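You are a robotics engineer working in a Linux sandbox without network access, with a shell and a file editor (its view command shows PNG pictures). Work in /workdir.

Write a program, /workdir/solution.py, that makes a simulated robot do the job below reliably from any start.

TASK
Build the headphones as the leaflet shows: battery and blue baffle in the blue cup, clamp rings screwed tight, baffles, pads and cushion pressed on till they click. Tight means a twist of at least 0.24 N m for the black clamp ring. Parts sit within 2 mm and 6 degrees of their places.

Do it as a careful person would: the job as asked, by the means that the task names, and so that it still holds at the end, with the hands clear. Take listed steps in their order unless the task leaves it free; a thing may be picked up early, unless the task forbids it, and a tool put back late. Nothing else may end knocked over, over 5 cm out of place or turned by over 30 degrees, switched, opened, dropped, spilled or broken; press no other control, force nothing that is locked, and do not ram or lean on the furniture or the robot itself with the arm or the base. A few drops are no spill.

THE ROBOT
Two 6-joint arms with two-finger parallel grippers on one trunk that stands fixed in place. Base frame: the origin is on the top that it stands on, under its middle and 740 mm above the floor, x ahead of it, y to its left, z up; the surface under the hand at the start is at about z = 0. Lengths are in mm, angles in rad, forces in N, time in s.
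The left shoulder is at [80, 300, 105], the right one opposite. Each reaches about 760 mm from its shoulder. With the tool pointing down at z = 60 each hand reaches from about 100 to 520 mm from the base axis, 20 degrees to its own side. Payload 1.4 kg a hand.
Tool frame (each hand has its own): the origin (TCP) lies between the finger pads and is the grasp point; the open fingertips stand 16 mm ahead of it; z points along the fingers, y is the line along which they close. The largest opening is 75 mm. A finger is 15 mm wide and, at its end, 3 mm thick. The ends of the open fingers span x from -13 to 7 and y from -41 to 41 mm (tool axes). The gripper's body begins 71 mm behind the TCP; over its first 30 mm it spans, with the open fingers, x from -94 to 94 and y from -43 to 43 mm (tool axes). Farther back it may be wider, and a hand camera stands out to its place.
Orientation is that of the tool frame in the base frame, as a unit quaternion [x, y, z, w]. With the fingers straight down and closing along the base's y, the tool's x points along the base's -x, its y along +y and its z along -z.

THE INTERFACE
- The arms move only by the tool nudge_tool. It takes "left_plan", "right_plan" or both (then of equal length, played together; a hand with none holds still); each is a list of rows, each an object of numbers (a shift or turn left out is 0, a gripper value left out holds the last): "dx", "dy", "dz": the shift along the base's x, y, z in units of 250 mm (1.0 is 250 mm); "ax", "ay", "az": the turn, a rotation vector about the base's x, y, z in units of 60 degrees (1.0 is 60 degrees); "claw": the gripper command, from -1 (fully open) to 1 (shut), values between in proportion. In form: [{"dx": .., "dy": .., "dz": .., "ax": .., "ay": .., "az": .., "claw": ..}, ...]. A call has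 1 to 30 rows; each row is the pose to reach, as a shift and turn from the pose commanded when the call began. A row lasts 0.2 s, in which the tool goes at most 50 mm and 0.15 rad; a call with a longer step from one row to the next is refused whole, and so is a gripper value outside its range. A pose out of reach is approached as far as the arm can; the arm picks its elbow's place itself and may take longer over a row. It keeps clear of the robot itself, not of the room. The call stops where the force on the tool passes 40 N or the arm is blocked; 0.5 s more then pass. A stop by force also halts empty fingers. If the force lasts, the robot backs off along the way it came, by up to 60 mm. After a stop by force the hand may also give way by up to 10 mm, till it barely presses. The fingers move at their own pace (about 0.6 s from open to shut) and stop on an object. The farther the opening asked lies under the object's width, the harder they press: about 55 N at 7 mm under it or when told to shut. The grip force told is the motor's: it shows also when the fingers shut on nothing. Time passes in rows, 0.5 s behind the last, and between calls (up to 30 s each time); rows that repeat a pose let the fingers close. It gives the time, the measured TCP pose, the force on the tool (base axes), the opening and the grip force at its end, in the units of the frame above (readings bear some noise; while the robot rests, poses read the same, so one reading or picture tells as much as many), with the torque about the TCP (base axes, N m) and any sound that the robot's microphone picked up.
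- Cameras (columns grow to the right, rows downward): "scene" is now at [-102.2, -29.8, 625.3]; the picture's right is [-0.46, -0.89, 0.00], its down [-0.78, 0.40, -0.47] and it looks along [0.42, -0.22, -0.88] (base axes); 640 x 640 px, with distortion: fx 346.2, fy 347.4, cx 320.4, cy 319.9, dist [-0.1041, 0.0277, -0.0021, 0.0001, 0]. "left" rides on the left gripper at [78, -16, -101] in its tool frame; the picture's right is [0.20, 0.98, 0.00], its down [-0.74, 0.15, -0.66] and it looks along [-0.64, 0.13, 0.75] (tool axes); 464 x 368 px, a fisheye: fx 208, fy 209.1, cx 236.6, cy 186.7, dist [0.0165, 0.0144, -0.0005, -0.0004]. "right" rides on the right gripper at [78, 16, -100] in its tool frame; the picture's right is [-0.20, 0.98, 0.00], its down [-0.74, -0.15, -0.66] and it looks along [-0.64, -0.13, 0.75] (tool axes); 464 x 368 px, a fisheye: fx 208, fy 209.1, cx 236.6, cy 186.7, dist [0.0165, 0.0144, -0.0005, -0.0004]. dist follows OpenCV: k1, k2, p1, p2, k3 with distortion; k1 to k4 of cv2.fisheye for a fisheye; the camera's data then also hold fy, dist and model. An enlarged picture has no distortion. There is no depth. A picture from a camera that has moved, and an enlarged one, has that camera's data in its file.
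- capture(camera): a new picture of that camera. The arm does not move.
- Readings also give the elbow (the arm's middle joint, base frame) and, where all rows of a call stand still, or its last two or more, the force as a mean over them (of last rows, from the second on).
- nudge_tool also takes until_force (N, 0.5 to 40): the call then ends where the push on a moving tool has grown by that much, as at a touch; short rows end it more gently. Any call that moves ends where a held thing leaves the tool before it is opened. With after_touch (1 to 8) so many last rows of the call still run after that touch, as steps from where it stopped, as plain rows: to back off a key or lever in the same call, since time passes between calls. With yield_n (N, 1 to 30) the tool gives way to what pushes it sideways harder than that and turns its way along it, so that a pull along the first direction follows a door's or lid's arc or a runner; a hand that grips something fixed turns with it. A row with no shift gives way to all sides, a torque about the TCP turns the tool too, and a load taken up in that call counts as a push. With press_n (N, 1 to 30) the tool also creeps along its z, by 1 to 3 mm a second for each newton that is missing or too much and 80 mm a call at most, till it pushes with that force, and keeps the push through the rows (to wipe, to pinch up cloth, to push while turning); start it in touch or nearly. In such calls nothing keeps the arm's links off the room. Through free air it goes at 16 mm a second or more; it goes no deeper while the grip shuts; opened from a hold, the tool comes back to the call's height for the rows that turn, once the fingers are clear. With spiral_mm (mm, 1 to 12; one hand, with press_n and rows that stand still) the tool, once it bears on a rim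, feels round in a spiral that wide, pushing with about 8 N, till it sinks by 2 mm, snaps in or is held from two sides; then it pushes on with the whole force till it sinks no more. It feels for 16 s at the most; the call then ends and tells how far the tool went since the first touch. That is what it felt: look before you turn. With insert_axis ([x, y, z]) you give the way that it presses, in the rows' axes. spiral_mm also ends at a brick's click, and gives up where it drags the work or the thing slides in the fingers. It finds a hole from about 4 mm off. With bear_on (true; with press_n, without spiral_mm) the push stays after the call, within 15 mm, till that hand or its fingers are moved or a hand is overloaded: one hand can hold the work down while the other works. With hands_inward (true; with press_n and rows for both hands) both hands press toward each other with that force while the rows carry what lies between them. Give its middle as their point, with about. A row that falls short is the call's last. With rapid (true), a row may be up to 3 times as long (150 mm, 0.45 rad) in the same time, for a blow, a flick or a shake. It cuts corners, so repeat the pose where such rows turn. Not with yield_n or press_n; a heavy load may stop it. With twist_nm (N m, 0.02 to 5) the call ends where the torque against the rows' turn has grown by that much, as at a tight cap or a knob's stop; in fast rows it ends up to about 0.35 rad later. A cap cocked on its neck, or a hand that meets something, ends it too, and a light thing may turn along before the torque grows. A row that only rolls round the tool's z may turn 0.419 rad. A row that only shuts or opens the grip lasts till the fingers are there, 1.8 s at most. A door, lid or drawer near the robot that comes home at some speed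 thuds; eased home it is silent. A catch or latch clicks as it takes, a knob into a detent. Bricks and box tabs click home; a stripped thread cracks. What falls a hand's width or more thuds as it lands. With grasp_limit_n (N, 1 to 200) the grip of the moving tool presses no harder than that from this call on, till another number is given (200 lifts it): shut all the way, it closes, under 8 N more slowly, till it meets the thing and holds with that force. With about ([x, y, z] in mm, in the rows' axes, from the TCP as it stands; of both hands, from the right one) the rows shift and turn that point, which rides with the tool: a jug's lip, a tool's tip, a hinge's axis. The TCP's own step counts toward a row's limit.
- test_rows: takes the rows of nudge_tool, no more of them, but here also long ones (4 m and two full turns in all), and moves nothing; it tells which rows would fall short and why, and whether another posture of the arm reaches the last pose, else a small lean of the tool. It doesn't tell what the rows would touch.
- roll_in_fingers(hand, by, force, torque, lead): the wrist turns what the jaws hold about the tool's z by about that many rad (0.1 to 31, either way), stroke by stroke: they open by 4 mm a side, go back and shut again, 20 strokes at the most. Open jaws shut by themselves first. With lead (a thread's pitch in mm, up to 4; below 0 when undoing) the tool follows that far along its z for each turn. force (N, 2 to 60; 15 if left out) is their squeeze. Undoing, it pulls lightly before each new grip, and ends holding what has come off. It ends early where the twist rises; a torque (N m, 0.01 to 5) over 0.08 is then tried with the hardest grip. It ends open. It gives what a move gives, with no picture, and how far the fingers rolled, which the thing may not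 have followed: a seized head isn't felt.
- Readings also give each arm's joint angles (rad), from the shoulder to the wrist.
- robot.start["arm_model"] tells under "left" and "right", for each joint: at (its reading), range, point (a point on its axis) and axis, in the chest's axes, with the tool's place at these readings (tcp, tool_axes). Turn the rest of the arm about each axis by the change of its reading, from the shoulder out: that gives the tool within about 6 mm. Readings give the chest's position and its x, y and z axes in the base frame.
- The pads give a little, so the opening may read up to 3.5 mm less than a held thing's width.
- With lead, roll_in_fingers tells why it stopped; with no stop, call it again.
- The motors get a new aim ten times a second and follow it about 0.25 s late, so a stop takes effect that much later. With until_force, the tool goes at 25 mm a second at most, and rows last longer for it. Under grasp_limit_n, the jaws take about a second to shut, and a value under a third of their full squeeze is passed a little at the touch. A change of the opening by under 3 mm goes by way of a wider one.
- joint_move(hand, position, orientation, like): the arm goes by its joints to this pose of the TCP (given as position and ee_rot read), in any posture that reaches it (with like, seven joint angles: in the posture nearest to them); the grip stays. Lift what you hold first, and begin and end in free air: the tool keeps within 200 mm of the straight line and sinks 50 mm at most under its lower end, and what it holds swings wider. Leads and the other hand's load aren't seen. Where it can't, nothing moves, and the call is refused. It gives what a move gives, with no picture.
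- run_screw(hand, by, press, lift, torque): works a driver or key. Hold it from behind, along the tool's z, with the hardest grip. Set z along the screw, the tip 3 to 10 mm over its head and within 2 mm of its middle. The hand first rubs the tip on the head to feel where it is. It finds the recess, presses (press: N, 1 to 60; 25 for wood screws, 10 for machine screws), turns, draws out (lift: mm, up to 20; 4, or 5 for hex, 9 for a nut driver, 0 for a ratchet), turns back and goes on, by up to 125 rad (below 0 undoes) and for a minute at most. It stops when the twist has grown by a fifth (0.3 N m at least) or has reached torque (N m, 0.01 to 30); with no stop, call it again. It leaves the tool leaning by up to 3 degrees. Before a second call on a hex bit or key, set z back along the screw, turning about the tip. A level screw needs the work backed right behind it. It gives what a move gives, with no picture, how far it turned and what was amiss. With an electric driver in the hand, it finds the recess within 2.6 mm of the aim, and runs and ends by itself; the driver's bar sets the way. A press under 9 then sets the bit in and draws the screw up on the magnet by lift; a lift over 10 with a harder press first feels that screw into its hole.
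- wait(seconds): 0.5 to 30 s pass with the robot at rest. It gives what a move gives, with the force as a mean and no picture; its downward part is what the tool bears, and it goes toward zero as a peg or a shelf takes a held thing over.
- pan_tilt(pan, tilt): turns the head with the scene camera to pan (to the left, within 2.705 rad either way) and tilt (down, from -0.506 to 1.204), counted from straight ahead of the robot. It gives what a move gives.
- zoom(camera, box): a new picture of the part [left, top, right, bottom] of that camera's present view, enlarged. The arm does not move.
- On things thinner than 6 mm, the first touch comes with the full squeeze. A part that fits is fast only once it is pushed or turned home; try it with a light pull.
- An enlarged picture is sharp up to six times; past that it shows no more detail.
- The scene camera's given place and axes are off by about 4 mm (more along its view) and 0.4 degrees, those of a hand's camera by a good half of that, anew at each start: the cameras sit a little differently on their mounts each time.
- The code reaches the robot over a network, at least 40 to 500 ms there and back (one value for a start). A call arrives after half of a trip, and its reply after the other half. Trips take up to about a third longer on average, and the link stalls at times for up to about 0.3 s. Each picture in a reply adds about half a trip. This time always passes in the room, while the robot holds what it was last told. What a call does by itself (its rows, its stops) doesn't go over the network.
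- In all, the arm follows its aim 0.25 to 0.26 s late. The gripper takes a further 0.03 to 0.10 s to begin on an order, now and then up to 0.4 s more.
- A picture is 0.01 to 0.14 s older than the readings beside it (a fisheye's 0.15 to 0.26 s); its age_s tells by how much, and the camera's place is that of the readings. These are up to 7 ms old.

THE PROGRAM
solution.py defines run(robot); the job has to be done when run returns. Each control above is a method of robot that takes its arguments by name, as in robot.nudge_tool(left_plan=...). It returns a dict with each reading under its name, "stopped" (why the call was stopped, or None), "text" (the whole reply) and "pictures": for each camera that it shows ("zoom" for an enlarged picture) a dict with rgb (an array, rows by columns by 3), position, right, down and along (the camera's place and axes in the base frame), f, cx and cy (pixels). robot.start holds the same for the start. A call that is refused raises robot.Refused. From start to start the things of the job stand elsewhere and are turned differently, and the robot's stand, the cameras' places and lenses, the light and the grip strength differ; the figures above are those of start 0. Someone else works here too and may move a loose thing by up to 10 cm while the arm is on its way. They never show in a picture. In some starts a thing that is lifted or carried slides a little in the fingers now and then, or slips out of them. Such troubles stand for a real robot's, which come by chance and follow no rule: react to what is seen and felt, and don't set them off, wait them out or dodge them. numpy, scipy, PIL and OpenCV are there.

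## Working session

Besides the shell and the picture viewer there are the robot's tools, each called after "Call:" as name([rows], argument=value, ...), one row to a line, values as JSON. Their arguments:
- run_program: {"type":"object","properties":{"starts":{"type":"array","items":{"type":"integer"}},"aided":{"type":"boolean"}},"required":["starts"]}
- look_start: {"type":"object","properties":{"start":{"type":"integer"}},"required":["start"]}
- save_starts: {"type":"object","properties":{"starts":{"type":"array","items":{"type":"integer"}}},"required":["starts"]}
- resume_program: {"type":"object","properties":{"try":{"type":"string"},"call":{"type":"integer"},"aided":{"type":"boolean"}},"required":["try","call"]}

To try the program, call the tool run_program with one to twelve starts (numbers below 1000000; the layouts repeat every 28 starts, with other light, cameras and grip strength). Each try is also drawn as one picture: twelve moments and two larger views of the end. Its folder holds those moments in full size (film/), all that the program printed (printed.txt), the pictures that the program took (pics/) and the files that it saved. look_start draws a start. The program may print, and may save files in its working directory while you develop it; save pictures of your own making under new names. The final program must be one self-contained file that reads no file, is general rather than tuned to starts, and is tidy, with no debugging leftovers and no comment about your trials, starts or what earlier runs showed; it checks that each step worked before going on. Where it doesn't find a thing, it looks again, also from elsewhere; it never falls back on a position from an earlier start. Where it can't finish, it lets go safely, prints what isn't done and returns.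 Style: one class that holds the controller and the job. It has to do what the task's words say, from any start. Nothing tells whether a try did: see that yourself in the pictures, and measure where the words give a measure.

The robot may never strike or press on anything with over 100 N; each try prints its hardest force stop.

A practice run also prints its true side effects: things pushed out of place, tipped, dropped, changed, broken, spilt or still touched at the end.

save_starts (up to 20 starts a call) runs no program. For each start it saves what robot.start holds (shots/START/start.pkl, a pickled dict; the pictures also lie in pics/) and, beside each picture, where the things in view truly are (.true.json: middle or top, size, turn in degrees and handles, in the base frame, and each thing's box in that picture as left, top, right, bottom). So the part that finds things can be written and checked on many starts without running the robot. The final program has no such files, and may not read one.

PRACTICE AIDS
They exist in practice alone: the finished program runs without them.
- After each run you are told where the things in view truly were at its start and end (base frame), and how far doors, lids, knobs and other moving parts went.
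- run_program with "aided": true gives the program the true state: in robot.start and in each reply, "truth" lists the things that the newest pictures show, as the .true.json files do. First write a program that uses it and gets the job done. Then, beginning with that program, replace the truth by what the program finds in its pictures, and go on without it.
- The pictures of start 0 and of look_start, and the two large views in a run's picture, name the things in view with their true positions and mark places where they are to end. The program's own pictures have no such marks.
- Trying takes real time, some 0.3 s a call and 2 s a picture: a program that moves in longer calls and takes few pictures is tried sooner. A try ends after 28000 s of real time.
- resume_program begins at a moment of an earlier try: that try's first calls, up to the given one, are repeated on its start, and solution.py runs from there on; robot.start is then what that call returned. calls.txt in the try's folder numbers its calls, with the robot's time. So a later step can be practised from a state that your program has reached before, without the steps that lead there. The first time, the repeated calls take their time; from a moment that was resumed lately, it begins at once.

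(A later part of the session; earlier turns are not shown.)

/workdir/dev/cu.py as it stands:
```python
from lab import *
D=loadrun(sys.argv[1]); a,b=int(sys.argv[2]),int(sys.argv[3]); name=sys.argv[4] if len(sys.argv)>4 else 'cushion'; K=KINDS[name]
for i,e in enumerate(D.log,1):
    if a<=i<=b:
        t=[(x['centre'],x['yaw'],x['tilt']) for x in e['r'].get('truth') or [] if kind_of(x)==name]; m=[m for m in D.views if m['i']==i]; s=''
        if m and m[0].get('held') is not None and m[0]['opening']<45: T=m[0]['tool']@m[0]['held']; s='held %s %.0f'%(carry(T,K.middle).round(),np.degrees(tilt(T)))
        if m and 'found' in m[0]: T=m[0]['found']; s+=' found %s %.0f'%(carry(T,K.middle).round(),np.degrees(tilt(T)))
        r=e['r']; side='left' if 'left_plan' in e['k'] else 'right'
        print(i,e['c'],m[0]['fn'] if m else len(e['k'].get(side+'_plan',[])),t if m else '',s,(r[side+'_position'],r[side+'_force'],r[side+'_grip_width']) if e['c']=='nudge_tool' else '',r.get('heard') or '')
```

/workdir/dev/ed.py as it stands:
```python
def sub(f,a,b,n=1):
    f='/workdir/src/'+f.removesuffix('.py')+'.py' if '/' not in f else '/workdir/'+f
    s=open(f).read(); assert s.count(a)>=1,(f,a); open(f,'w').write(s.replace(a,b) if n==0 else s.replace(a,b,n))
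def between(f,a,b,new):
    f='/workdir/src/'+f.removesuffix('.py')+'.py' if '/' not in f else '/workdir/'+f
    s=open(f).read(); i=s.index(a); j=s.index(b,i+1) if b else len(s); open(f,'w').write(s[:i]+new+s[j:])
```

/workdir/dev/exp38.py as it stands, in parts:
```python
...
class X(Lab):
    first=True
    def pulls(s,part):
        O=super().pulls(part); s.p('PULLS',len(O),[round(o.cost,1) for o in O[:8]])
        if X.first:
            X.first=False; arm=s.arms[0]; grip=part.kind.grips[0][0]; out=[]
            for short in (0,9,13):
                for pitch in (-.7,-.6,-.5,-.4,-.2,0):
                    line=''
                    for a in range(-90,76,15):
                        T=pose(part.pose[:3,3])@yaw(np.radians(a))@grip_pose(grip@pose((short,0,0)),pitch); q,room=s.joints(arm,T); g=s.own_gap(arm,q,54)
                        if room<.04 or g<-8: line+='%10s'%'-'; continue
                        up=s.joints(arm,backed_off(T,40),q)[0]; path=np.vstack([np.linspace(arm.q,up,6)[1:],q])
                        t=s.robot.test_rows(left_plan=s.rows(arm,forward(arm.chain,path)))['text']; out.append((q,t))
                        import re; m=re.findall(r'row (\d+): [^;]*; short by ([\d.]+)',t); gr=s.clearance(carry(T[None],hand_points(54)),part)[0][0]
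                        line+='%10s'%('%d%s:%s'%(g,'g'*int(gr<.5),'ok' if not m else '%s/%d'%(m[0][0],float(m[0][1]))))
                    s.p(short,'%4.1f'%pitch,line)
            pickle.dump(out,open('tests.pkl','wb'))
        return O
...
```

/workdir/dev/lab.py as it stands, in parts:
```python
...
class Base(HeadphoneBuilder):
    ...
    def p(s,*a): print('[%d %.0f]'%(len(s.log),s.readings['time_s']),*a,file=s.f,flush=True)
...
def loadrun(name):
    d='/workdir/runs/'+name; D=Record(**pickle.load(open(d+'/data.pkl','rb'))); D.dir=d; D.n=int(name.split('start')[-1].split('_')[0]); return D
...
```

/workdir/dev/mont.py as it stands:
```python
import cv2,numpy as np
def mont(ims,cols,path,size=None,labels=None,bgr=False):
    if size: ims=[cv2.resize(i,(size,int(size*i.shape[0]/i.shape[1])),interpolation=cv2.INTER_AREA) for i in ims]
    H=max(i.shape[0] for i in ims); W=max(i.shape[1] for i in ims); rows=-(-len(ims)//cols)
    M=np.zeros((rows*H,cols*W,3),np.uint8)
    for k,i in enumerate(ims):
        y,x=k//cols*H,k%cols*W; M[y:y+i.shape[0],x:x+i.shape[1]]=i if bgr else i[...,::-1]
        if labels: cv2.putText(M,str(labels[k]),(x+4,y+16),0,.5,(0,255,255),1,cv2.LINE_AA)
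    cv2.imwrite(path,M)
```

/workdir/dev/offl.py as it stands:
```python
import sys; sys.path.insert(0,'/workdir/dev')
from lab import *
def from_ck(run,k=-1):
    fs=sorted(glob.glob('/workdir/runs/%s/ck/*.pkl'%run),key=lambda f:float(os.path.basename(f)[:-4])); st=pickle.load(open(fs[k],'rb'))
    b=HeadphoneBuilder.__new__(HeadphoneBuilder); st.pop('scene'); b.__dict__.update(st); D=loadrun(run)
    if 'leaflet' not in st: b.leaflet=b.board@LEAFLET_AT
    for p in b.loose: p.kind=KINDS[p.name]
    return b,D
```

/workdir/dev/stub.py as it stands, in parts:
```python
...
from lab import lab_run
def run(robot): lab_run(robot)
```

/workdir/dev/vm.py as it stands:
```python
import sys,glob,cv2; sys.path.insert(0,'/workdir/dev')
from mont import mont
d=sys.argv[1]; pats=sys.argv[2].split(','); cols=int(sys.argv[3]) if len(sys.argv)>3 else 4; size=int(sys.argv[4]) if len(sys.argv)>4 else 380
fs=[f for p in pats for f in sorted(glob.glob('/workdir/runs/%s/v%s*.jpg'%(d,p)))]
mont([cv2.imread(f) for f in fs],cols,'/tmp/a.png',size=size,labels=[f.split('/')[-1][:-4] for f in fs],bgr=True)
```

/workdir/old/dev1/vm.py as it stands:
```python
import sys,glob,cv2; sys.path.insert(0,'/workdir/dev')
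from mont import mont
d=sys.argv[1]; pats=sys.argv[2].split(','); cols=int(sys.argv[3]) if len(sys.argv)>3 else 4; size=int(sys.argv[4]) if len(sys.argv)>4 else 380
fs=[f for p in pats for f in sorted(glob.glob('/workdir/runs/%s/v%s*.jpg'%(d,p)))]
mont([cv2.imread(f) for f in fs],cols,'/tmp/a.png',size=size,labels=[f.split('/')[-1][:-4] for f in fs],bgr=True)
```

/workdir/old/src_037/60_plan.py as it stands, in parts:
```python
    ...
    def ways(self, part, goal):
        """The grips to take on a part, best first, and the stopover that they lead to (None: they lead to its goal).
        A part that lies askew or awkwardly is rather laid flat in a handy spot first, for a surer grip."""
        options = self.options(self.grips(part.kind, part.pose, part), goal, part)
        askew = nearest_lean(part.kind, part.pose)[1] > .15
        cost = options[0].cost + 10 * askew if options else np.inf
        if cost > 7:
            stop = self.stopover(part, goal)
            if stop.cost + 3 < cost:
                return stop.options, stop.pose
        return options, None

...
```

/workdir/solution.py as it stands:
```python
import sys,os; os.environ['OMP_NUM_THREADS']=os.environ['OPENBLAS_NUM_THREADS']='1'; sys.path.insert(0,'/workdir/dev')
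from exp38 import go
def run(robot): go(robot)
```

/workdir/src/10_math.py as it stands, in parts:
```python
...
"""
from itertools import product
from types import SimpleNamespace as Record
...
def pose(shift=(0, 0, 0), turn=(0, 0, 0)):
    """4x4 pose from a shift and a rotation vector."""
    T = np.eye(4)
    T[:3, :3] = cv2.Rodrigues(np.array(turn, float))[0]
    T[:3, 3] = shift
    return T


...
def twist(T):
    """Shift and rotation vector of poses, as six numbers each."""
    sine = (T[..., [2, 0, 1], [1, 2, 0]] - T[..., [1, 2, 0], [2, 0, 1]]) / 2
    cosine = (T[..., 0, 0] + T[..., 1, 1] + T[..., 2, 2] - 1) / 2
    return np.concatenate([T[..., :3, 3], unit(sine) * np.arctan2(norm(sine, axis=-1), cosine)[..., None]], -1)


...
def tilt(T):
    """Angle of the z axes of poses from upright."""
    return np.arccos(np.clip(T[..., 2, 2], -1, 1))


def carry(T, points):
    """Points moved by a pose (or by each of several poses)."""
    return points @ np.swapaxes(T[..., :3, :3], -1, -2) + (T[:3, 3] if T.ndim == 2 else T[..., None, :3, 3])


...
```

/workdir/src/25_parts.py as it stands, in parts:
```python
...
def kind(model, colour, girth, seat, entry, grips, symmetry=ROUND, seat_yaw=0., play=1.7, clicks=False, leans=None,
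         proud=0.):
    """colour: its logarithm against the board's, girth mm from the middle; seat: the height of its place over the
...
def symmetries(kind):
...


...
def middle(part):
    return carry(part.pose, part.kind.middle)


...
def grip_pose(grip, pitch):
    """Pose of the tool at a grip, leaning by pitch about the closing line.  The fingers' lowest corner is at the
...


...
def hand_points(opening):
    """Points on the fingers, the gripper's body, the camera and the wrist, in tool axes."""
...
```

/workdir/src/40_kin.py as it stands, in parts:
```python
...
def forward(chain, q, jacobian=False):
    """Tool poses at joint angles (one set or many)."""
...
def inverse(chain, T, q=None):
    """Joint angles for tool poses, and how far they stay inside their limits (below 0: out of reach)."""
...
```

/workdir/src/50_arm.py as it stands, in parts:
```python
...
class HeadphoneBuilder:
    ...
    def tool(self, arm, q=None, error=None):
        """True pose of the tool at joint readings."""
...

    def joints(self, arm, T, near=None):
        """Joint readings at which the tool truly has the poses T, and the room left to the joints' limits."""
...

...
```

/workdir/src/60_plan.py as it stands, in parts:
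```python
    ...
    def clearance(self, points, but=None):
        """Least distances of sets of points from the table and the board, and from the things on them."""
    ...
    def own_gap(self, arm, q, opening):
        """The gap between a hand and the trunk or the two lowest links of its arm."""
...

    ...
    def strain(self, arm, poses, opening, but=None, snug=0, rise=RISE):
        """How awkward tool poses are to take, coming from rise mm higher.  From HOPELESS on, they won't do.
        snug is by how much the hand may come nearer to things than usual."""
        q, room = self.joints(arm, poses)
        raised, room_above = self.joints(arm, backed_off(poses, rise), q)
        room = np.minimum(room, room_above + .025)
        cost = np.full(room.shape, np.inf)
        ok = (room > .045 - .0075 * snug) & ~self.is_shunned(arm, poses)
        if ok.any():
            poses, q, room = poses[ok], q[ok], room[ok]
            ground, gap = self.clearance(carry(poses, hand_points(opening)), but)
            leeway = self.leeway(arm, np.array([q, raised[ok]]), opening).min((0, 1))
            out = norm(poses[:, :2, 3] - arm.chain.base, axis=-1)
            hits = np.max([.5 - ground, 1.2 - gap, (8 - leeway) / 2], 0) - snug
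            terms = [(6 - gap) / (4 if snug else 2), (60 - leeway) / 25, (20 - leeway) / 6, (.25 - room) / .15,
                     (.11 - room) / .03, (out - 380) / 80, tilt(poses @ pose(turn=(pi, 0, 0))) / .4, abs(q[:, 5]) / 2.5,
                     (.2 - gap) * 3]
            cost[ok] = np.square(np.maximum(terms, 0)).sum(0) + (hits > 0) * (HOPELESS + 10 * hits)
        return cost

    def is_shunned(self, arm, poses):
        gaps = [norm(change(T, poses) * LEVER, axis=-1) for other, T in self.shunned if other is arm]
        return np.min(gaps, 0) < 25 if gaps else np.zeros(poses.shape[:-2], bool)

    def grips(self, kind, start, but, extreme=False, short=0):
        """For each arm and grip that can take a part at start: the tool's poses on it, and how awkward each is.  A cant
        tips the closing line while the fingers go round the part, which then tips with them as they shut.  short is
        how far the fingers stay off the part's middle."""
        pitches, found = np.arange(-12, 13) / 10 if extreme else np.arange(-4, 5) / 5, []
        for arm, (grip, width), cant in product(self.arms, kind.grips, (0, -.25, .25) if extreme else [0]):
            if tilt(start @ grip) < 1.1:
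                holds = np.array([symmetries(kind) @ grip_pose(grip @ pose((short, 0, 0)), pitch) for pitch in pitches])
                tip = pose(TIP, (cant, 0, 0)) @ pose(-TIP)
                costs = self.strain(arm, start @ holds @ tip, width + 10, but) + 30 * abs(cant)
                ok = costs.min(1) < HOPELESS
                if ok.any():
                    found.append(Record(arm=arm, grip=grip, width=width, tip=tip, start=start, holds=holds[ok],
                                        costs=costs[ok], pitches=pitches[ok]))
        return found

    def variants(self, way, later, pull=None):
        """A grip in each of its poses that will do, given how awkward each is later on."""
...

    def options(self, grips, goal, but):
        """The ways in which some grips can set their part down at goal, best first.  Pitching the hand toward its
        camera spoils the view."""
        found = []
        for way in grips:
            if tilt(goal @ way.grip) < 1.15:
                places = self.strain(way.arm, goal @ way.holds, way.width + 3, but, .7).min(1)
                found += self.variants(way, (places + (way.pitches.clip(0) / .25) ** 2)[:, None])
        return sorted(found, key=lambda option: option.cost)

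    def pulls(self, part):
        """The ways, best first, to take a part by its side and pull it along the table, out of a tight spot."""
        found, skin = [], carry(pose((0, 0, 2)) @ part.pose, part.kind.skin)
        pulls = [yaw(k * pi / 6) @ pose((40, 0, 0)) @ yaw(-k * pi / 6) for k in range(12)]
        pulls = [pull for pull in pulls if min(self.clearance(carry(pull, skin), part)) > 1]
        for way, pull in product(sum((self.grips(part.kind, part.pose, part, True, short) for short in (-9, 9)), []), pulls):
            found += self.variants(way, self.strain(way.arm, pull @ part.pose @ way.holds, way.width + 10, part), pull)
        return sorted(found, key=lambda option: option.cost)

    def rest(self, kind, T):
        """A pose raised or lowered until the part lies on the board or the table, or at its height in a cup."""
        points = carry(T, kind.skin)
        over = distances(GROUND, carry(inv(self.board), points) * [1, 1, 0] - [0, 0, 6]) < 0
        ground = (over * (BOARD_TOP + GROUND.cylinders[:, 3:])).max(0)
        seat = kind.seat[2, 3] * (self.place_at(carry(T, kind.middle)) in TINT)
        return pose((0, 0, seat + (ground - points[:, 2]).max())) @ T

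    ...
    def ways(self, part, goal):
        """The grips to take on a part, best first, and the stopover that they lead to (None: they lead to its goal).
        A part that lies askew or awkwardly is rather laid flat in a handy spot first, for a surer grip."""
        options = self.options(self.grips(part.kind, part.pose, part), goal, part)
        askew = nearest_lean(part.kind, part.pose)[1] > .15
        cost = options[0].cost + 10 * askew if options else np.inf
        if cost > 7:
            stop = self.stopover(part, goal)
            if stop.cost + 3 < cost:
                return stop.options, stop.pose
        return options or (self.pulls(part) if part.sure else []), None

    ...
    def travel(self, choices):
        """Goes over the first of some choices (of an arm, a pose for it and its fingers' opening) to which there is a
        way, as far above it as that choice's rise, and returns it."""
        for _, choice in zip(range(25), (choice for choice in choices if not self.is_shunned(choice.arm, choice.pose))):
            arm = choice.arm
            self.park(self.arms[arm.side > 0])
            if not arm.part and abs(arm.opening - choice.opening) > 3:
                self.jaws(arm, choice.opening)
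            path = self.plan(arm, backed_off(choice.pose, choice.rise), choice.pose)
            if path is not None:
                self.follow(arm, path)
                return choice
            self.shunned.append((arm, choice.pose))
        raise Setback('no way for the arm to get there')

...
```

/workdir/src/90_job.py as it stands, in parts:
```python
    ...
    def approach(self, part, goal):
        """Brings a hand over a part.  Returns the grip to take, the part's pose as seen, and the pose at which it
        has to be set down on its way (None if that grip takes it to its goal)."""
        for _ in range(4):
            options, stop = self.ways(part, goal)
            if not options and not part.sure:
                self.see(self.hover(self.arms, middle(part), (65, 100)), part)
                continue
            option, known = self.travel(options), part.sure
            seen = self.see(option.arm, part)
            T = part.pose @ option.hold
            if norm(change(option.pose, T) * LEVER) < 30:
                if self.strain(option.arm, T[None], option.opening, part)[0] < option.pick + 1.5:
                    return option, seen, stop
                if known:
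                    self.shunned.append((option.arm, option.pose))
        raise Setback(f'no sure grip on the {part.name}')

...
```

```bash
cd /workdir; cat dev/ed.py; cat > /tmp/e.py <<'E'
from ed import *
f='60_plan'
sub(f,"""(.2 - gap) * 3]""","""(.2 - gap) * 3, .5 - ground]""")
sub(f,"np.min(gaps, 0) < 25 if gaps","np.min(gaps, 0) < 11 if gaps")
sub(f,"costs = self.strain(arm, start @ holds @ tip, width + 10, but) + 30 * abs(cant)","costs = self.strain(arm, start @ holds @ tip, width + 10, but, 2 * bool(short)) + 30 * abs(cant)")
between(f,"    def pulls(","    def rest(",'''    def pulls(self, part):
        """The ways, best first, to take a part by its side and pull it along the table, out of a tight spot."""
        found, skin = [], carry(pose((0, 0, 2)) @ part.pose, part.kind.skin)
        pulls = [yaw(k * pi / 6) @ pose((35, 0, 0)) @ yaw(-k * pi / 6) for k in range(12)]
        pulls = [pull for pull in pulls if min(self.clearance(carry(pull, skin), part)) > 1]
        for short in -12, 12:
            for way, pull in product(self.grips(part.kind, pose((0, 0, 1)) @ part.pose, part, True, short), pulls):
                later = self.strain(way.arm, pull @ way.start @ way.holds, way.width + 10, part, 2)
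                found += self.variants(way, later, pull)
        yield from sorted(found, key=lambda option: option.cost)

''')
sub(f,"return options or (self.pulls(part) if part.sure else []), None","return options, None")
sub(f,"zip(range(25), (choice","zip(range(30), (choice")
sub('90_job',"option, known = self.travel(options), part.sure","option, known = self.travel(chain(options[:20], self.pulls(part))), part.sure")
E
PYTHONPATH=$PYTHONPATH:dev python3 /tmp/e.py; grep -n "chain" src/*.py | grep -v "\.chain" | head -30
```

```text
def sub(f,a,b,n=1):
    f='/workdir/src/'+f.removesuffix('.py')+'.py' if '/' not in f else '/workdir/'+f
    s=open(f).read(); assert s.count(a)>=1,(f,a); open(f,'w').write(s.replace(a,b) if n==0 else s.replace(a,b,n))
def between(f,a,b,new):
    f='/workdir/src/'+f.removesuffix('.py')+'.py' if '/' not in f else '/workdir/'+f
    s=open(f).read(); i=s.index(a); j=s.index(b,i+1) if b else len(s); open(f,'w').write(s[:i]+new+s[j:])
src/40_kin.py:9:def make_chain(model, chest):
src/40_kin.py:18:def link_poses(chain, q):
src/40_kin.py:19:    angles = (np.asarray(q) - chain.at)[..., None, None]
src/40_kin.py:20:    links = np.eye(4) + np.sin(angles) * chain.screws + (1 - np.cos(angles)) * (chain.screws @ chain.screws)
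src/40_kin.py:23:    return links, dot(links[..., :3, :3], chain.points[:, None]) + links[..., :3, 3]
src/40_kin.py:26:def forward(chain, q, jacobian=False):
src/40_kin.py:28:    links, points = link_poses(chain, q)
src/40_kin.py:29:    T = links[..., 5, :, :] @ chain.tool
src/40_kin.py:32:    axes = dot(links[..., :3, :3], chain.axes[:, None])
src/40_kin.py:36:def skeleton(chain, q):
src/40_kin.py:38:    points = link_poses(chain, q)[1]
src/40_kin.py:43:def inverse(chain, T, q=None):
src/40_kin.py:47:        x, y = np.moveaxis(T[..., :2, 3] - 130 * T[..., :2, 2] - chain.base, -1, 0)
src/40_kin.py:49:        q[..., 0] = np.arctan2(y, x) * np.sign(chain.axes[0, 2])
src/40_kin.py:51:        here, slope = forward(chain, q, True)
src/40_kin.py:56:    room, short = np.minimum(q - chain.limits[:, 0], chain.limits[:, 1] - q).min(-1), norm(miss, axis=-1)
src/50_arm.py:28:        chain = make_chain(start['arm_model'][name], np.array(start['chest position']))
src/50_arm.py:31:        tie[6:9, :6] = -forward(chain, chain.at, True)[1][:3]
src/50_arm.py:33:        return Record(name=name, side=side, span=span, chain=chain, lens=lens, aim=None, adrift=True, q=None, home=None,
src/90_job.py:23:            option, known = self.travel(chain(options[:20], self.pulls(part))), part.sure
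```

```bash
cd /workdir; cat > /tmp/e.py <<'E'
from ed import *
f='60_plan'
sub('10_math',"from itertools import product","from itertools import chain as chained, product")
sub('90_job',"self.travel(chain(options","self.travel(chained(options")
sub('90_job',"self.strain(option.arm, T[None], option.opening, part)[0]","self.strain(option.arm, T[None], option.opening, part, option.snug)[0]")
between(f,"    def grips(","    def options(",'''    def grips(self, kind, start, but, extreme=False, off=(0, 0, 0), snug=0):
        """For each arm and grip that can take a part at start: the tool's poses on it, and how awkward each is.  A cant
        tips the closing line while the fingers go round the part, which then tips with them as they shut.  off shifts
        the grips from the part's middle."""
        pitches, found = np.arange(-12, 13) / 10 if extreme else np.arange(-4, 5) / 5, []
        for arm, (grip, width), cant in product(self.arms, kind.grips, (0, -.25, .25) if extreme else [0]):
            if tilt(start @ grip) < 1.1:
                holds = np.array([symmetries(kind) @ grip_pose(grip @ pose(off), pitch) for pitch in pitches])
                tip = pose(TIP, (cant, 0, 0)) @ pose(-TIP)
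                costs = self.strain(arm, start @ holds @ tip, width + 10, but, snug) + 30 * abs(cant)
                ok = costs.min(1) < HOPELESS
                if ok.any():
                    found.append(Record(arm=arm, grip=grip, width=width, tip=tip, start=start, snug=snug,
                                        holds=holds[ok], costs=costs[ok], pitches=pitches[ok]))
        return found

    def variants(self, way, later, pull=None):
        """A grip in each of its poses that will do, given how awkward each is later on."""
        ok = way.costs + later < HOPELESS
        return [Record(arm=way.arm, hold=hold, tip=way.tip, width=way.width, snug=way.snug, pick=pick, cost=cost,
                       pull=pull, pose=way.start @ hold, rise=RISE, opening=way.width + 10)
                for hold, pick, cost in zip(way.holds[ok] @ way.tip, way.costs[ok], (way.costs + later)[ok])]

''')
between(f,"        for short in -12, 12:","        yield from sorted(found",'''        for side in -12, 12:
            for way, pull in product(self.grips(part.kind, part.pose, part, True, (side, 0, 1), 2), pulls):
                later = self.strain(way.arm, pull @ part.pose @ way.holds, way.width + 10, part, 2)
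                found += self.variants(way, later, pull)
''')
E
PYTHONPATH=$PYTHONPATH:dev python3 /tmp/e.py
cat > /tmp/t.py <<E
from offl import *
import time
b,D=from_ck('037_start136')
part=[p for p in b.loose if p.name=='felt'][0]
for d in (0,0,0),(-7,10,0),(-5,-5,0),(3,3,0):
  part.pose=pose((138.04+d[0],345.15+d[1],0))@yaw(.1*d[0]); t=time.time()
  O=list(b.pulls(part)); print(len(O),time.time()-t); seen=[]
  for o in O:
    if any(np.allclose(o.pose,s) for s in seen): continue
    seen.append(o.pose); q,room=b.joints(o.arm,o.pose)
    print('%.1f %.1f'%(o.cost,o.pick),'yaw %.0f pitch %.2f'%(np.degrees(np.arctan2(-o.pose[0,1],o.pose[1,1])),tilt(o.pose@pose(turn=(pi,0,0)))),'cant %.2f'%twist(o.tip)[3],'own %.1f'%b.own_gap(o.arm,q,54),'room %.2f'%room,b.clearance(carry(o.pose[None],hand_points(54)),part),o.pull[:2,3],carry(o.pose,TIP)-part.pose[:3,3])
    if len(seen)>7: break
E
PYTHONPATH=$PYTHONPATH:dev python3 /tmp/t.py
```

```text
38 2.906637668609619
9.6 6.0 yaw -30 pitch 0.40 cant 0.00 own 7.1 room 0.44 (array([2.41]), array([2.76])) [ 0. 35.] [ 8.   -4.62  6.14]
10.8 6.6 yaw -30 pitch 0.30 cant 0.00 own 4.5 room 0.46 (array([4.]), array([4.28])) [ 0. 35.] [ 8.41 -4.85  5.63]
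11.4 7.8 yaw -30 pitch 0.50 cant 0.00 own 7.6 room 0.41 (array([0.2]), array([0.4])) [ 0. 35.] [ 8.11 -4.68  6.64]
12.1 9.5 yaw -15 pitch 0.40 cant 0.00 own 0.9 room 0.43 (array([3.04]), array([4.82])) [ 0. 35.] [ 8.92 -2.39  6.14]
12.6 6.6 yaw -30 pitch 0.20 cant 0.00 own 3.7 room 0.48 (array([4.]), array([6.9])) [ 0. 35.] [ 9.03 -5.22  5.09]
14.3 10.1 yaw -15 pitch 0.50 cant 0.00 own 3.3 room 0.39 (array([1.08]), array([0.4])) [ 0. 35.] [ 9.05 -2.42  6.64]
14.4 9.5 yaw 60 pitch 0.50 cant 0.00 own 1.5 room 0.40 (array([0.2]), array([8.34])) [ 0. 35.] [4.68 8.11 6.64]
16.4 12.5 yaw -30 pitch 0.50 cant 0.00 own 1.3 room 0.42 (array([4.]), array([6.78])) [17.5  30.31] [-12.67   7.32   6.64]
38 2.689265012741089
8.4 6.4 yaw -25 pitch 0.30 cant 0.00 own 4.4 room 0.46 (array([4.]), array([10.86])) [17.5  30.31] [ 8.79 -4.12  5.63]
9.5 5.9 yaw -25 pitch 0.40 cant 0.00 own 6.1 room 0.44 (array([4.]), array([6.53])) [ 0. 35.] [ 8.36 -3.92  6.14]
10.3 6.6 yaw -25 pitch 0.50 cant 0.00 own 7.0 room 0.41 (array([3.85]), array([2.69])) [ 0. 35.] [ 8.48 -3.97  6.64]
11.7 9.5 yaw -10 pitch 0.40 cant 0.00 own 0.9 room 0.43 (array([4.]), array([13.12])) [17.5  30.31] [ 9.09 -1.62  6.14]
12.0 8.2 yaw -25 pitch 0.60 cant 0.00 own 8.0 room 0.38 (array([0.54]), array([0.42])) [ 0. 35.] [ 8.62 -4.04  7.11]
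12.1 8.6 yaw -10 pitch 0.50 cant 0.00 own 2.7 room 0.40 (array([3.85]), array([6.84])) [ 0. 35.] [ 9.22 -1.64  6.64]
12.1 10.0 yaw -25 pitch 0.20 cant 0.00 own 4.3 room 0.48 (array([4.]), array([15.19])) [17.5  30.31] [ 9.45 -4.43  5.09]
13.9 9.0 yaw 65 pitch 0.60 cant 0.00 own 3.2 room 0.36 (array([0.54]), array([20.])) [ 0. 35.] [4.04 8.62 7.11]
16 2.434056520462036
14.3 9.6 yaw -29 pitch 0.40 cant 0.00 own 0.8 room 0.43 (array([3.57]), array([4.82])) [ 0. 35.] [ 8.11 -4.43  6.14]
15.1 11.0 yaw -29 pitch 0.50 cant 0.00 own 2.1 room 0.40 (array([1.93]), array([0.4])) [ 0. 35.] [ 8.22 -4.49  6.64]
16.1 10.9 yaw 61 pitch 0.60 cant 0.00 own 0.7 room 0.37 (array([0.54]), array([9.14])) [ 0. 35.] [4.57 8.36 7.11]
18.7 12.0 yaw -29 pitch 0.30 cant 0.00 own -2.3 room 0.45 (array([4.]), array([8.07])) [ 0. 35.] [ 8.52 -4.65  5.63]
18.8 12.1 yaw 1 pitch 0.60 cant 0.00 own 0.7 room 0.34 (array([1.78]), array([1.73])) [ 0. 35.] [9.52 0.22 7.11]
18.8 14.0 yaw -14 pitch 0.50 cant 0.00 own -1.9 room 0.39 (array([3.85]), array([1.29])) [ 0. 35.] [ 9.1  -2.21  6.64]
18.9 12.6 yaw -14 pitch 0.60 cant 0.00 own 2.2 room 0.35 (array([0.54]), array([-0.05])) [ 0. 35.] [ 9.26 -2.25  7.11]
19.4 12.7 yaw 61 pitch 0.50 cant 0.00 own -2.0 room 0.40 (array([3.21]), array([9.75])) [ 0. 35.] [4.49 8.22 6.64]
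44 3.004140615463257
7.9 4.9 yaw -28 pitch 0.40 cant 0.00 own 9.8 room 0.44 (array([1.81]), array([2.81])) [ 0. 35.] [ 8.17 -4.31  6.14]
8.4 5.3 yaw -28 pitch 0.30 cant 0.00 own 6.7 room 0.46 (array([1.94]), array([4.34])) [ 0. 35.] [ 8.59 -4.53  5.63]
9.1 5.5 yaw -28 pitch 0.20 cant 0.00 own 5.4 room 0.49 (array([2.56]), array([6.95])) [ 0. 35.] [ 9.23 -4.87  5.09]
9.9 6.8 yaw -28 pitch 0.50 cant 0.00 own 10.0 room 0.41 (array([0.2]), array([0.4])) [ 0. 35.] [ 8.29 -4.37  6.64]
10.3 7.9 yaw -13 pitch 0.40 cant 0.00 own 3.0 room 0.43 (array([2.41]), array([4.84])) [ 0. 35.] [ 9.01 -2.05  6.14]
11.7 7.5 yaw 62 pitch 0.50 cant 0.00 own 4.5 room 0.40 (array([0.13]), array([10.9])) [ 0. 35.] [4.37 8.29 6.64]
12.2 8.9 yaw -28 pitch 0.50 cant 0.00 own 4.1 room 0.42 (array([4.]), array([6.78])) [17.5  30.31] [-12.94   6.83   6.64]
12.3 8.7 yaw -13 pitch 0.50 cant 0.00 own 5.7 room 0.39 (array([0.2]), array([0.4])) [ 0. 35.] [ 9.13 -2.08  6.64]
```

```bash
cd /workdir; sed 's/lab_run(robot)$/lab_run(robot,4)/' dev/stub.py > solution.py; cat solution.py; sed -n 174,177p runs/037_start136/calls.txt | cut -c1-150
```

```text
import os,sys; os.environ['OMP_NUM_THREADS']=os.environ['OPENBLAS_NUM_THREADS']='1'; sys.path.insert(0,'/workdir/dev')
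from lab import lab_run
def run(robot): lab_run(robot,4)
174 334.6 s zoom
175 336.4 s wait
176 339.2 s test_rows
177 345.7 s nudge_tool
```

Call:
resume_program(try="037_start136", call=175, aided=true)

```text
start 136: the program ran to its end; ended at 443 s after 62 calls; force stops 0; side effects: none; picture: runs/039_start136/film.png
truly, at the start (base frame, mm): pouch battery middle [228.0, 215.0, 17.0], turned -86.0 degrees; radio module middle [308.0, -106.0, 17.0], turned -53.0 degrees; gold driver middle [278.0, 419.0, 20.0], turned -66.0 degrees; steel grille middle [308.0, 353.0, 19.0], turned -90.0 degrees; felt disc middle [6.0, -148.0, 4.0], turned 17.0 degrees; gold driver middle [540.0, -197.0, 8.0], turned 30.0 degrees; steel grille middle [308.0, -223.0, 19.0], turned -90.0 degrees; blue baffle middle [130.0, 177.0, 6.0], turned 164.0 degrees; black clamp ring middle [454.0, 398.0, 20.0], turned -41.0 degrees; brown ear pad middle [434.0, 255.0, 27.0], turned -90.0 degrees; red baffle middle [176.0, 52.0, 14.0], turned 178.0 degrees; black clamp ring middle [140.0, -121.0, 8.0], turned 69.0 degrees; brown ear pad middle [367.0, -346.0, 25.0], turned 143.0 degrees; headband cushion middle [226.0, -322.0, 28.0], turned -66.0 degrees; headphone frame middle [358.0, 65.0, 28.0], turned -90.0 degrees; grey work board middle [350.0, 65.0, 16.0], turned -90.0 degrees
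truly, at the end (base frame, mm): felt disc middle [131.0, 342.0, 4.0], turned -90.0 degrees; gold driver middle [278.0, 419.0, 20.0], turned -66.0 degrees; steel grille middle [308.0, 353.0, 19.0], turned -90.0 degrees; gold driver middle [540.0, -197.0, 8.0], turned 30.0 degrees; steel grille middle [308.0, -223.0, 19.0], turned -90.0 degrees; black clamp ring middle [454.0, 398.0, 20.0], turned -41.0 degrees; brown ear pad middle [434.0, 255.0, 27.0], turned -90.0 degrees; brown ear pad middle [367.0, -346.0, 25.0], turned 143.0 degrees; headband cushion middle [226.0, -322.0, 28.0], turned -66.0 degrees; grey work board middle [350.0, 65.0, 16.0], turned -90.0 degrees
```

```bash
cd /workdir; grep -v '^ \|^$' runs/039*/log.txt | cut -c1-220| head -60; python3 dev/cu.py 039_start136 0 62 felt | cut -c1-200 | head -70
```

```text
[0 336] resumed /workdir/runs/037_start136/ck/336.4.pkl [('felt', 'blue')]
[1 338] STEP assemble felt blue cpu 1
[7 353]  see felt left 1.00 [-6.8 10.6  2.6  1.7 -0.3 -0. ] tilt 0 dz 3.2
[8 353]   ! test left hand would fall short: row 7 (row 7: the arm would meet the robot's body; short by 12.0 mm and 0.0 rad; no clear posture reaches the last pose from here; i
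[9 353]   ! test left hand would fall short: row 6 (row 6: the arm would meet the robot's body; short by 20.0 mm and 0.0 rad; no clear posture reaches the last pose from here; i
[12 361]  see felt left 1.00 [ 0.   0.1  3.3 -0.   0.   0. ] tilt 0 dz 3.3
[12 361]  option left cost 10.4 pick 5.9 pitch 0.40 at [131. 356.   4.] stop [231. 265.  12.]
[14 363]  see felt left 1.00 [-0.  -0.3  3.1  0.   0.   0. ] tilt 0 dz 3.1
[18 369] SETBACK the felt is not in the fingers ['grasp']
[25 378]  see felt left 1.00 [-4.9  0.7  3.4 -0.   0.   0. ] tilt 0 dz 3.4
[29 386]  see felt left 1.00 [ 0.7 -0.5  3.6  0.   0.   0. ] tilt 0 dz 3.6
[29 386]  option left cost 11.5 pick 6.3 pitch 0.50 at [127. 356.   4.] stop None
[31 388]  see felt left 1.00 [ 0.1 -0.9  2.8  0.  -0.  -0. ] tilt 0 dz 2.8
[35 394] SETBACK the felt is not in the fingers ['grasp']
[42 404]  see felt left 1.00 [-7.1 -4.4  3.5 -0.  -0.  -0. ] tilt 0 dz 3.5
[44 411]   ! test left hand would fall short: row 5 (row 5: the arm would meet the robot's body; short by 27.0 mm and 0.0 rad; no clear posture reaches the last pose from here; i
[45 411]   ! test left hand would fall short: row 6 (row 6: the arm would meet the robot's body; short by 19.0 mm and 0.0 rad; no clear posture reaches the last pose from here; i
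[45 411] SETBACK no way for the arm to get there ['approach', 'approach']
[52 421]  see felt left 1.00 [ 0.6 -0.8  3.2 -0.   0.   0. ] tilt 0 dz 3.2
[54 427]   ! test left hand would fall short: row 6 (row 6: the arm would meet the robot's body; short by 27.0 mm and 0.017 rad; no clear posture reaches the last pose from here;
[54 427] SETBACK no way for the arm to get there ['approach', 'approach']
[61 437]  see felt left 1.00 [-0.3  0.1  3.5  0.   0.  -0. ] tilt 0 dz 3.5
[61 437] SETBACK no way for the arm to get there ['approach', 'approach']
[61 437] t).round(),'stop',None if stop is None else stop[:3,3].round()); return r
RuntimeError: no way for the arm to get there
During handling of the above exception, another exception occurred:
Traceback (most recent call last):
KeyError: 'patience'
[61 437] END cpu 37 [('felt', 'blue')]
1 wait 0    
2 test_rows 16    
3 nudge_tool 28   ([281.0, -365.3, 125.7], [3.0, -0.6, 0.7], 74.7) 
4 nudge_tool 1   ([179.9, 493.8, 125.5], [2.6, 1.8, 1.9], 53.6) 
5 test_rows 13    
6 nudge_tool 22   ([153.4, 337.6, 56.4], [-0.7, 0.0, 0.5], 53.6) 
7 zoom see [([141.0, 348.0, 4.0], -94.0, 0), ([287.0, -1.0, 28.0], -44.0, 0)]  found [131. 356.   7.] 0  
8 test_rows 7    
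9 test_rows 6    
10 test_rows 4    
11 nudge_tool 3   ([156.9, 339.9, 55.9], [-2.2, 1.8, -0.9], 53.6) 
12 zoom see [([141.0, 348.0, 4.0], -94.0, 0), ([287.0, -1.0, 28.0], -44.0, 0)]  found [131. 356.   7.] 0  
13 nudge_tool 4   ([155.9, 340.9, 30.5], [0.8, -0.1, 2.0], 53.6) 
14 zoom see [([141.0, 348.0, 4.0], -94.0, 0), ([287.0, -1.0, 28.0], -44.0, 0)]  found [131. 355.   7.] 0  
15 nudge_tool 5   ([155.0, 341.6, 21.5], [3.2, 0.7, 1.7], 53.6) 
16 nudge_tool 2   ([156.0, 341.6, 21.8], [2.9, 0.7, 0.8], 53.6) 
17 nudge_tool 2   ([156.4, 341.9, 22.2], [2.0, 0.7, 0.9], 53.6) 
18 nudge_tool 1   ([156.0, 342.9, 24.4], [2.4, -0.7, 2.5], 0.2) 
19 nudge_tool 1   ([156.1, 342.8, 24.4], [0.9, 0.9, 3.5], 7.9) 
20 nudge_tool 5   ([156.9, 340.9, 58.5], [-0.3, 0.6, -2.9], 8.0) 
21 joint_move 0    
22 nudge_tool 1   ([156.9, 341.0, 58.5], [0.7, 0.4, -0.3], 74.7) 
23 test_rows 5    
24 nudge_tool 4   ([175.8, 335.3, 72.2], [-2.1, 0.1, -1.3], 74.7) 
25 zoom see [([137.0, 348.0, 4.0], -94.0, 0), ([287.0, -1.0, 28.0], -44.0, 0)]  found [126. 356.   7.] 0  
26 nudge_tool 1   ([176.0, 335.2, 72.2], [-0.9, 0.2, 0.5], 53.9) 
27 test_rows 5    
28 nudge_tool 4   ([151.5, 339.7, 56.0], [2.0, -0.9, 0.3], 53.9) 
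29 zoom see [([137.0, 348.0, 4.0], -94.0, 0), ([287.0, -1.0, 28.0], -44.0, 0)]  found [127. 356.   8.] 0  
30 nudge_tool 4   ([152.6, 339.6, 31.0], [2.3, -0.5, 1.3], 53.9) 
31 zoom see [([137.0, 348.0, 4.0], -94.0, 0), ([287.0, -1.0, 28.0], -44.0, 0)]  found [127. 355.   7.] 0  
32 nudge_tool 5   ([152.1, 340.8, 22.6], [2.5, -0.6, 3.5], 53.9) 
33 nudge_tool 2   ([152.3, 341.2, 22.9], [3.9, 0.6, 1.5], 53.9) 
34 nudge_tool 2   ([152.3, 341.2, 22.9], [4.9, 0.8, 1.5], 53.9) 
35 nudge_tool 1   ([152.5, 342.3, 23.5], [3.3, -1.2, 2.0], 0.1) 
36 nudge_tool 1   ([152.5, 342.4, 23.5], [2.9, 0.2, 3.2], 8.0) 
37 nudge_tool 5   ([152.4, 339.3, 56.6], [-1.3, -0.4, -2.0], 8.0) 
38 joint_move 0    
39 nudge_tool 1   ([152.4, 339.2, 56.4], [-0.2, -0.4, 0.0], 74.9) 
40 test_rows 5    
41 nudge_tool 4   ([172.0, 334.9, 71.6], [-2.7, -1.2, -1.1], 74.9) 
42 zoom see [([131.0, 342.0, 4.0], -90.0, 0), ([287.0, -1.0, 28.0], -44.0, 0)]  found [120. 350.   7.] 0  
43 nudge_tool 1   ([172.2, 334.7, 71.8], [-0.8, -0.1, -1.8], 54.1) 
44 test_rows 5    
45 test_rows 6    
46 nudge_tool 1   ([172.2, 334.5, 71.8], [-1.9, 0.4, -0.4], 61.8) 
47 nudge_tool 5   ([171.8, 334.3, 111.3], [1.2, -0.8, -0.6], 61.8) 
48 joint_move 0    
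49 nudge_tool 1   ([171.9, 334.4, 111.1], [0.6, -1.4, -0.7], 74.9) 
50 test_rows 5    
51 nudge_tool 4   ([163.8, 329.1, 71.9], [-0.5, 0.8, 2.5], 74.9) 
52 zoom see [([131.0, 342.0, 4.0], -90.0, 0), ([287.0, -1.0, 28.0], -44.0, 0)]  found [121. 350.   7.] 0  
53 nudge_tool 1   ([163.7, 328.9, 71.9], [0.8, 1.4, 0.2], 53.9) 
54 test_rows 6    
55 nudge_tool 1   ([163.5, 328.9, 71.6], [-0.9, 1.3, 0.4], 62.2) 
56 nudge_tool 5   ([161.1, 329.3, 108.2], [-0.8, 0.2, -3.9], 62.2) 
57 joint_move 0    
58 nudge_tool 1   ([161.5, 329.5, 108.5], [-0.2, 0.7, 0.5], 74.7) 
59 test_rows 5    
60 nudge_tool 4   ([164.3, 328.4, 72.4], [0.0, 0.6, 1.4], 74.7) 
61 zoom see [([131.0, 342.0, 4.0], -90.0, 0), ([287.0, -1.0, 28.0], -44.0, 0)]  found [120. 350.   7.] 0  
```

```bash
cd /workdir; cat > /tmp/t.py <<E
from offl import *
b,_=from_ck('037_start136'); D=loadrun('039_start136'); arm=b.arms[0]
for vi,calls in (14,range(13,19)),(31,range(30,36)):
    v=[v for v in D.views if v['i']==vi][0]; b.error=v['error']; F=v['found']; print(F[:3,3])
    for c in calls:
        l=D.log[c-1]; T=b.tool(arm,l['q'][0]); P=carry(T,hand_points(54)); A=pose(b.error[6:9])@l['aim'][0]
        print(c,carry(T,TIP)-F[:3,3],'low',P[:,2].min()-F[2,3],'ground',b.clearance((P-[0,0,F[2,3]])[None])[0],l['r'].get('left_force'))
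E
PYTHONPATH=$PYTHONPATH:dev python3 /tmp/t.py; python3 dev/vm.py 039_start136 012,014,029,031 4 400
```

```text
[131.18 355.4    3.07]
13 [ 5.81 -3.57 16.79] low 14.570661450887597 ground [14.27] [0.8, -0.1, 2.0]
14 [ 5.81 -3.57 16.79] low 14.570661450887597 ground [14.27] None
15 [ 4.59 -2.71  7.98] low 5.435911163393156 ground [5.44] [3.2, 0.7, 1.7]
16 [ 5.69 -2.65  8.11] low 5.793060483904652 ground [5.79] [2.9, 0.7, 0.8]
17 [ 6.16 -2.38  8.42] low 6.202972674169986 ground [6.2] [2.0, 0.7, 0.9]
18 [ 5.8  -1.31 10.64] low 8.25075208010149 ground [8.25] [2.4, -0.7, 2.5]
[127.1  354.78   2.76]
30 [ 5.65 -3.4  19.22] low 16.22864708427317 ground [15.61] [2.3, -0.5, 1.3]
31 [ 5.65 -3.4  19.22] low 16.22864708427317 ground [15.61] None
32 [ 4.87 -1.89 10.99] low 7.780440433367698 ground [6.61] [2.5, -0.6, 3.5]
33 [ 5.1  -1.44 11.24] low 8.141450225174115 ground [7.01] [3.9, 0.6, 1.5]
34 [ 5.1  -1.44 11.24] low 8.141450225174115 ground [7.01] [4.9, 0.8, 1.5]
35 [ 5.38 -0.37 11.73] low 8.804526990231192 ground [7.81] [3.3, -1.2, 2.0]
```

View /tmp/a.png

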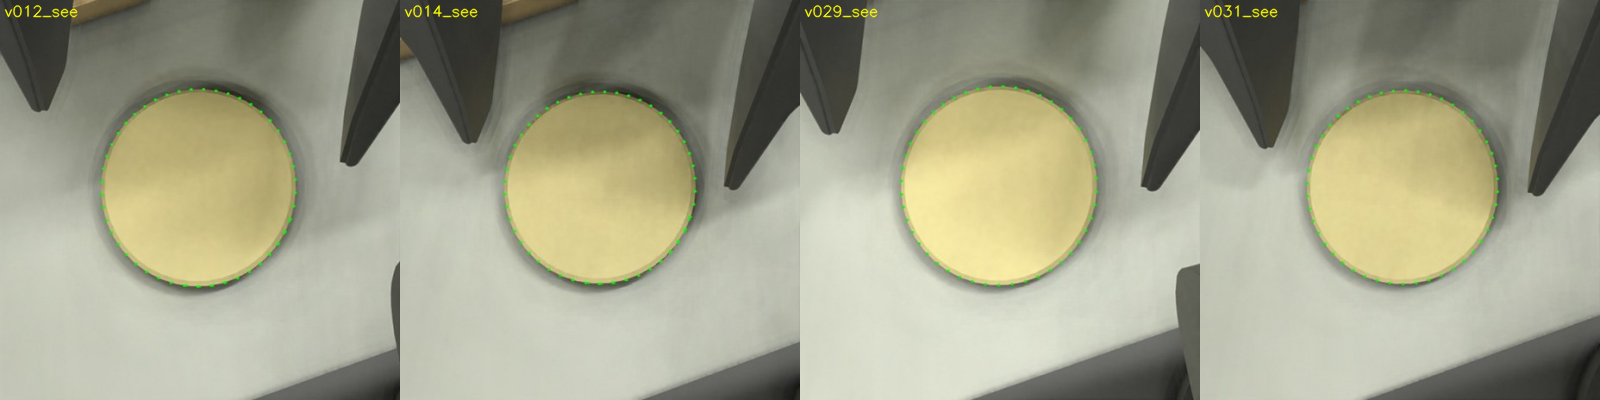

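```bash
cd /workdir; cat > /tmp/t.py <<E
from offl import *
b,_=from_ck('037_start136'); D=loadrun('039_start136'); arm=b.arms[0]
for c in 11,13,15,16,17,18,28,30,32,33,34,35:
    l=D.log[c-1]; qa=inverse(arm.chain,l['aim'][0],l['q'][0])[0]
    nxt=D.log[c]['aim'][0]; qa=inverse(arm.chain,nxt,l['q'][0])[0]
    print(c,l['q'][0],((qa-l['q'][0])*1000).round(),(nxt-forward(arm.chain,l['q'][0]))[:3,3],l['r'].get('left_force'),l['r']['left_torque'],[k for k in l['r'] if not k.startswith(('left','right','chest','head','time','text','truth'))])
print(D.log[15]['r']['text'][:900]); print(arm.chain.limits)
print(forward(arm.chain,D.log[15]['q'][0],True)[1][:3])
E
PYTHONPATH=$PYTHONPATH:dev python3 /tmp/t.py
```

```text
11 [ 0.11 -0.2   2.41  1.25  1.74 -0.54] [  3.   8. -12.  -2.   6.   5.] [3.99 0.08 1.06] [-2.2, 1.8, -0.9] [-0.03, 0.04, -0.02] ['stopped']
13 [ 0.11 -0.14  2.48  1.13  1.75 -0.54] [ -3.  11.   5. -10.   2.   4.] [-0.47  0.47 -2.3 ] [0.8, -0.1, 2.0] [-0.08, 0.21, 0.02] ['stopped']
15 [ 0.11 -0.11  2.5   1.09  1.75 -0.55] [  2.   1.   8. -19. -10.  19.] [ 0.24 -2.46 -3.53] [3.2, 0.7, 1.7] [-0.11, 0.2, -0.1] ['stopped']
16 [ 0.12 -0.12  2.5   1.09  1.75 -0.55] [ -3.  -9.   8. -17. -12.  16.] [ 0.59 -2.31 -2.63] [2.9, 0.7, 0.8] [-0.14, 0.36, 0.0] ['stopped']
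17 [ 0.11 -0.12  2.5   1.09  1.75 -0.55] [ -4.  -4.   3. -17. -13.  17.] [ 1.67 -2.5  -2.54] [2.0, 0.7, 0.9] [-0.19, 0.23, -0.05] ['stopped']
18 [ 0.11 -0.12  2.49  1.1   1.76 -0.55] [ -3.  -0.   8. -28. -19.  12.] [ 2.07 -3.5  -4.74] [2.4, -0.7, 2.5] [-0.06, 0.17, -0.03] ['stopped']
28 [ 0.15 -0.11  2.39  1.28  1.77 -0.49] [ 1. -5.  3. -8.  4. -9.] [ 1.35  0.76 -0.83] [2.0, -0.9, 0.3] [-0.03, 0.07, 0.07] ['stopped']
30 [ 0.15 -0.04  2.45  1.16  1.76 -0.5 ] [ -3.   9.  10. -20.   1.   4.] [-0.43  0.26 -4.01] [2.3, -0.5, 1.3] [-0.05, 0.18, 0.03] ['stopped']
32 [ 0.15 -0.    2.47  1.12  1.77 -0.51] [  2.   3.  13. -31. -12.  27.] [-0.03 -3.17 -5.68] [2.5, -0.6, 3.5] [-0.19, 0.42, 0.02] ['stopped']
33 [ 0.15 -0.01  2.47  1.12  1.77 -0.51] [ -4. -11.  13. -31. -15.  26.] [ 0.98 -3.2  -4.87] [3.9, 0.6, 1.5] [-0.22, 0.51, 0.0] ['stopped']
34 [ 0.15 -0.01  2.47  1.12  1.77 -0.51] [ -5. -11.  13. -31. -15.  26.] [ 0.96 -3.14 -4.87] [4.9, 0.8, 1.5] [-0.25, 0.53, 0.05] ['stopped']
35 [ 0.15 -0.01  2.47  1.12  1.78 -0.51] [  0.  -6.  12. -31. -19.  26.] [ 0.76 -4.24 -5.47] [3.3, -1.2, 2.0] [-0.06, 0.3, -0.01] ['stopped']
time_s: 365.9
left_position: [156.0, 341.6, 21.8]
left_ee_rot: [0.335, 0.924, 0.052, -0.179]
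left_force: [2.9, 0.7, 0.8]
left_torque: [-0.14, 0.36, 0.0]
left_grip_width: 53.6
left_finger_force: 0.2
left_joint angles: [0.115, -0.115, 0.0, 2.499, 1.087, 1.752, -0.55]
left_elbow: [47.9, 301.6, 367.9]
right_position: [280.2, -365.2, 125.4]
right_ee_rot: [0.142, 0.99, 0.0, -0.003]
right_force: [2.2, -0.5, 0.9]
right_torque: [-0.04, 0.0, 0.01]
right_grip_width: 74.7
right_finger_force: 0.2
right_joint angles: [-0.286, 0.012, 0.0, 1.812, 1.325, 1.573, -0.003]
right_elbow: [81.2, -307.4, 369.2]
left joints allow a turn about the tool's z of: [0.698, 0.0]
chest position: [0.0, -0.1, 104.9]
chest axes: [[1.0, 0.0, 0.0], [0.0, 1.0, 0.0], [0.0, 0.0, 1.0]]
head pan, tilt: [0.127, 0.935]
[[-2.58  3.02]
 [-1.54  2.06]
 [ 0.03  3.05]
 [-1.54  1.54]
 [ 0.03  3.11]
 [-2.06  2.06]]
[[  41.7   -82.55 -343.07 -207.35   35.28  -28.09]
 [ -96.      9.57   39.79   24.05  156.45  -33.87]
 [   0.    -70.56 -100.87  111.07   49.7     1.11]]
```

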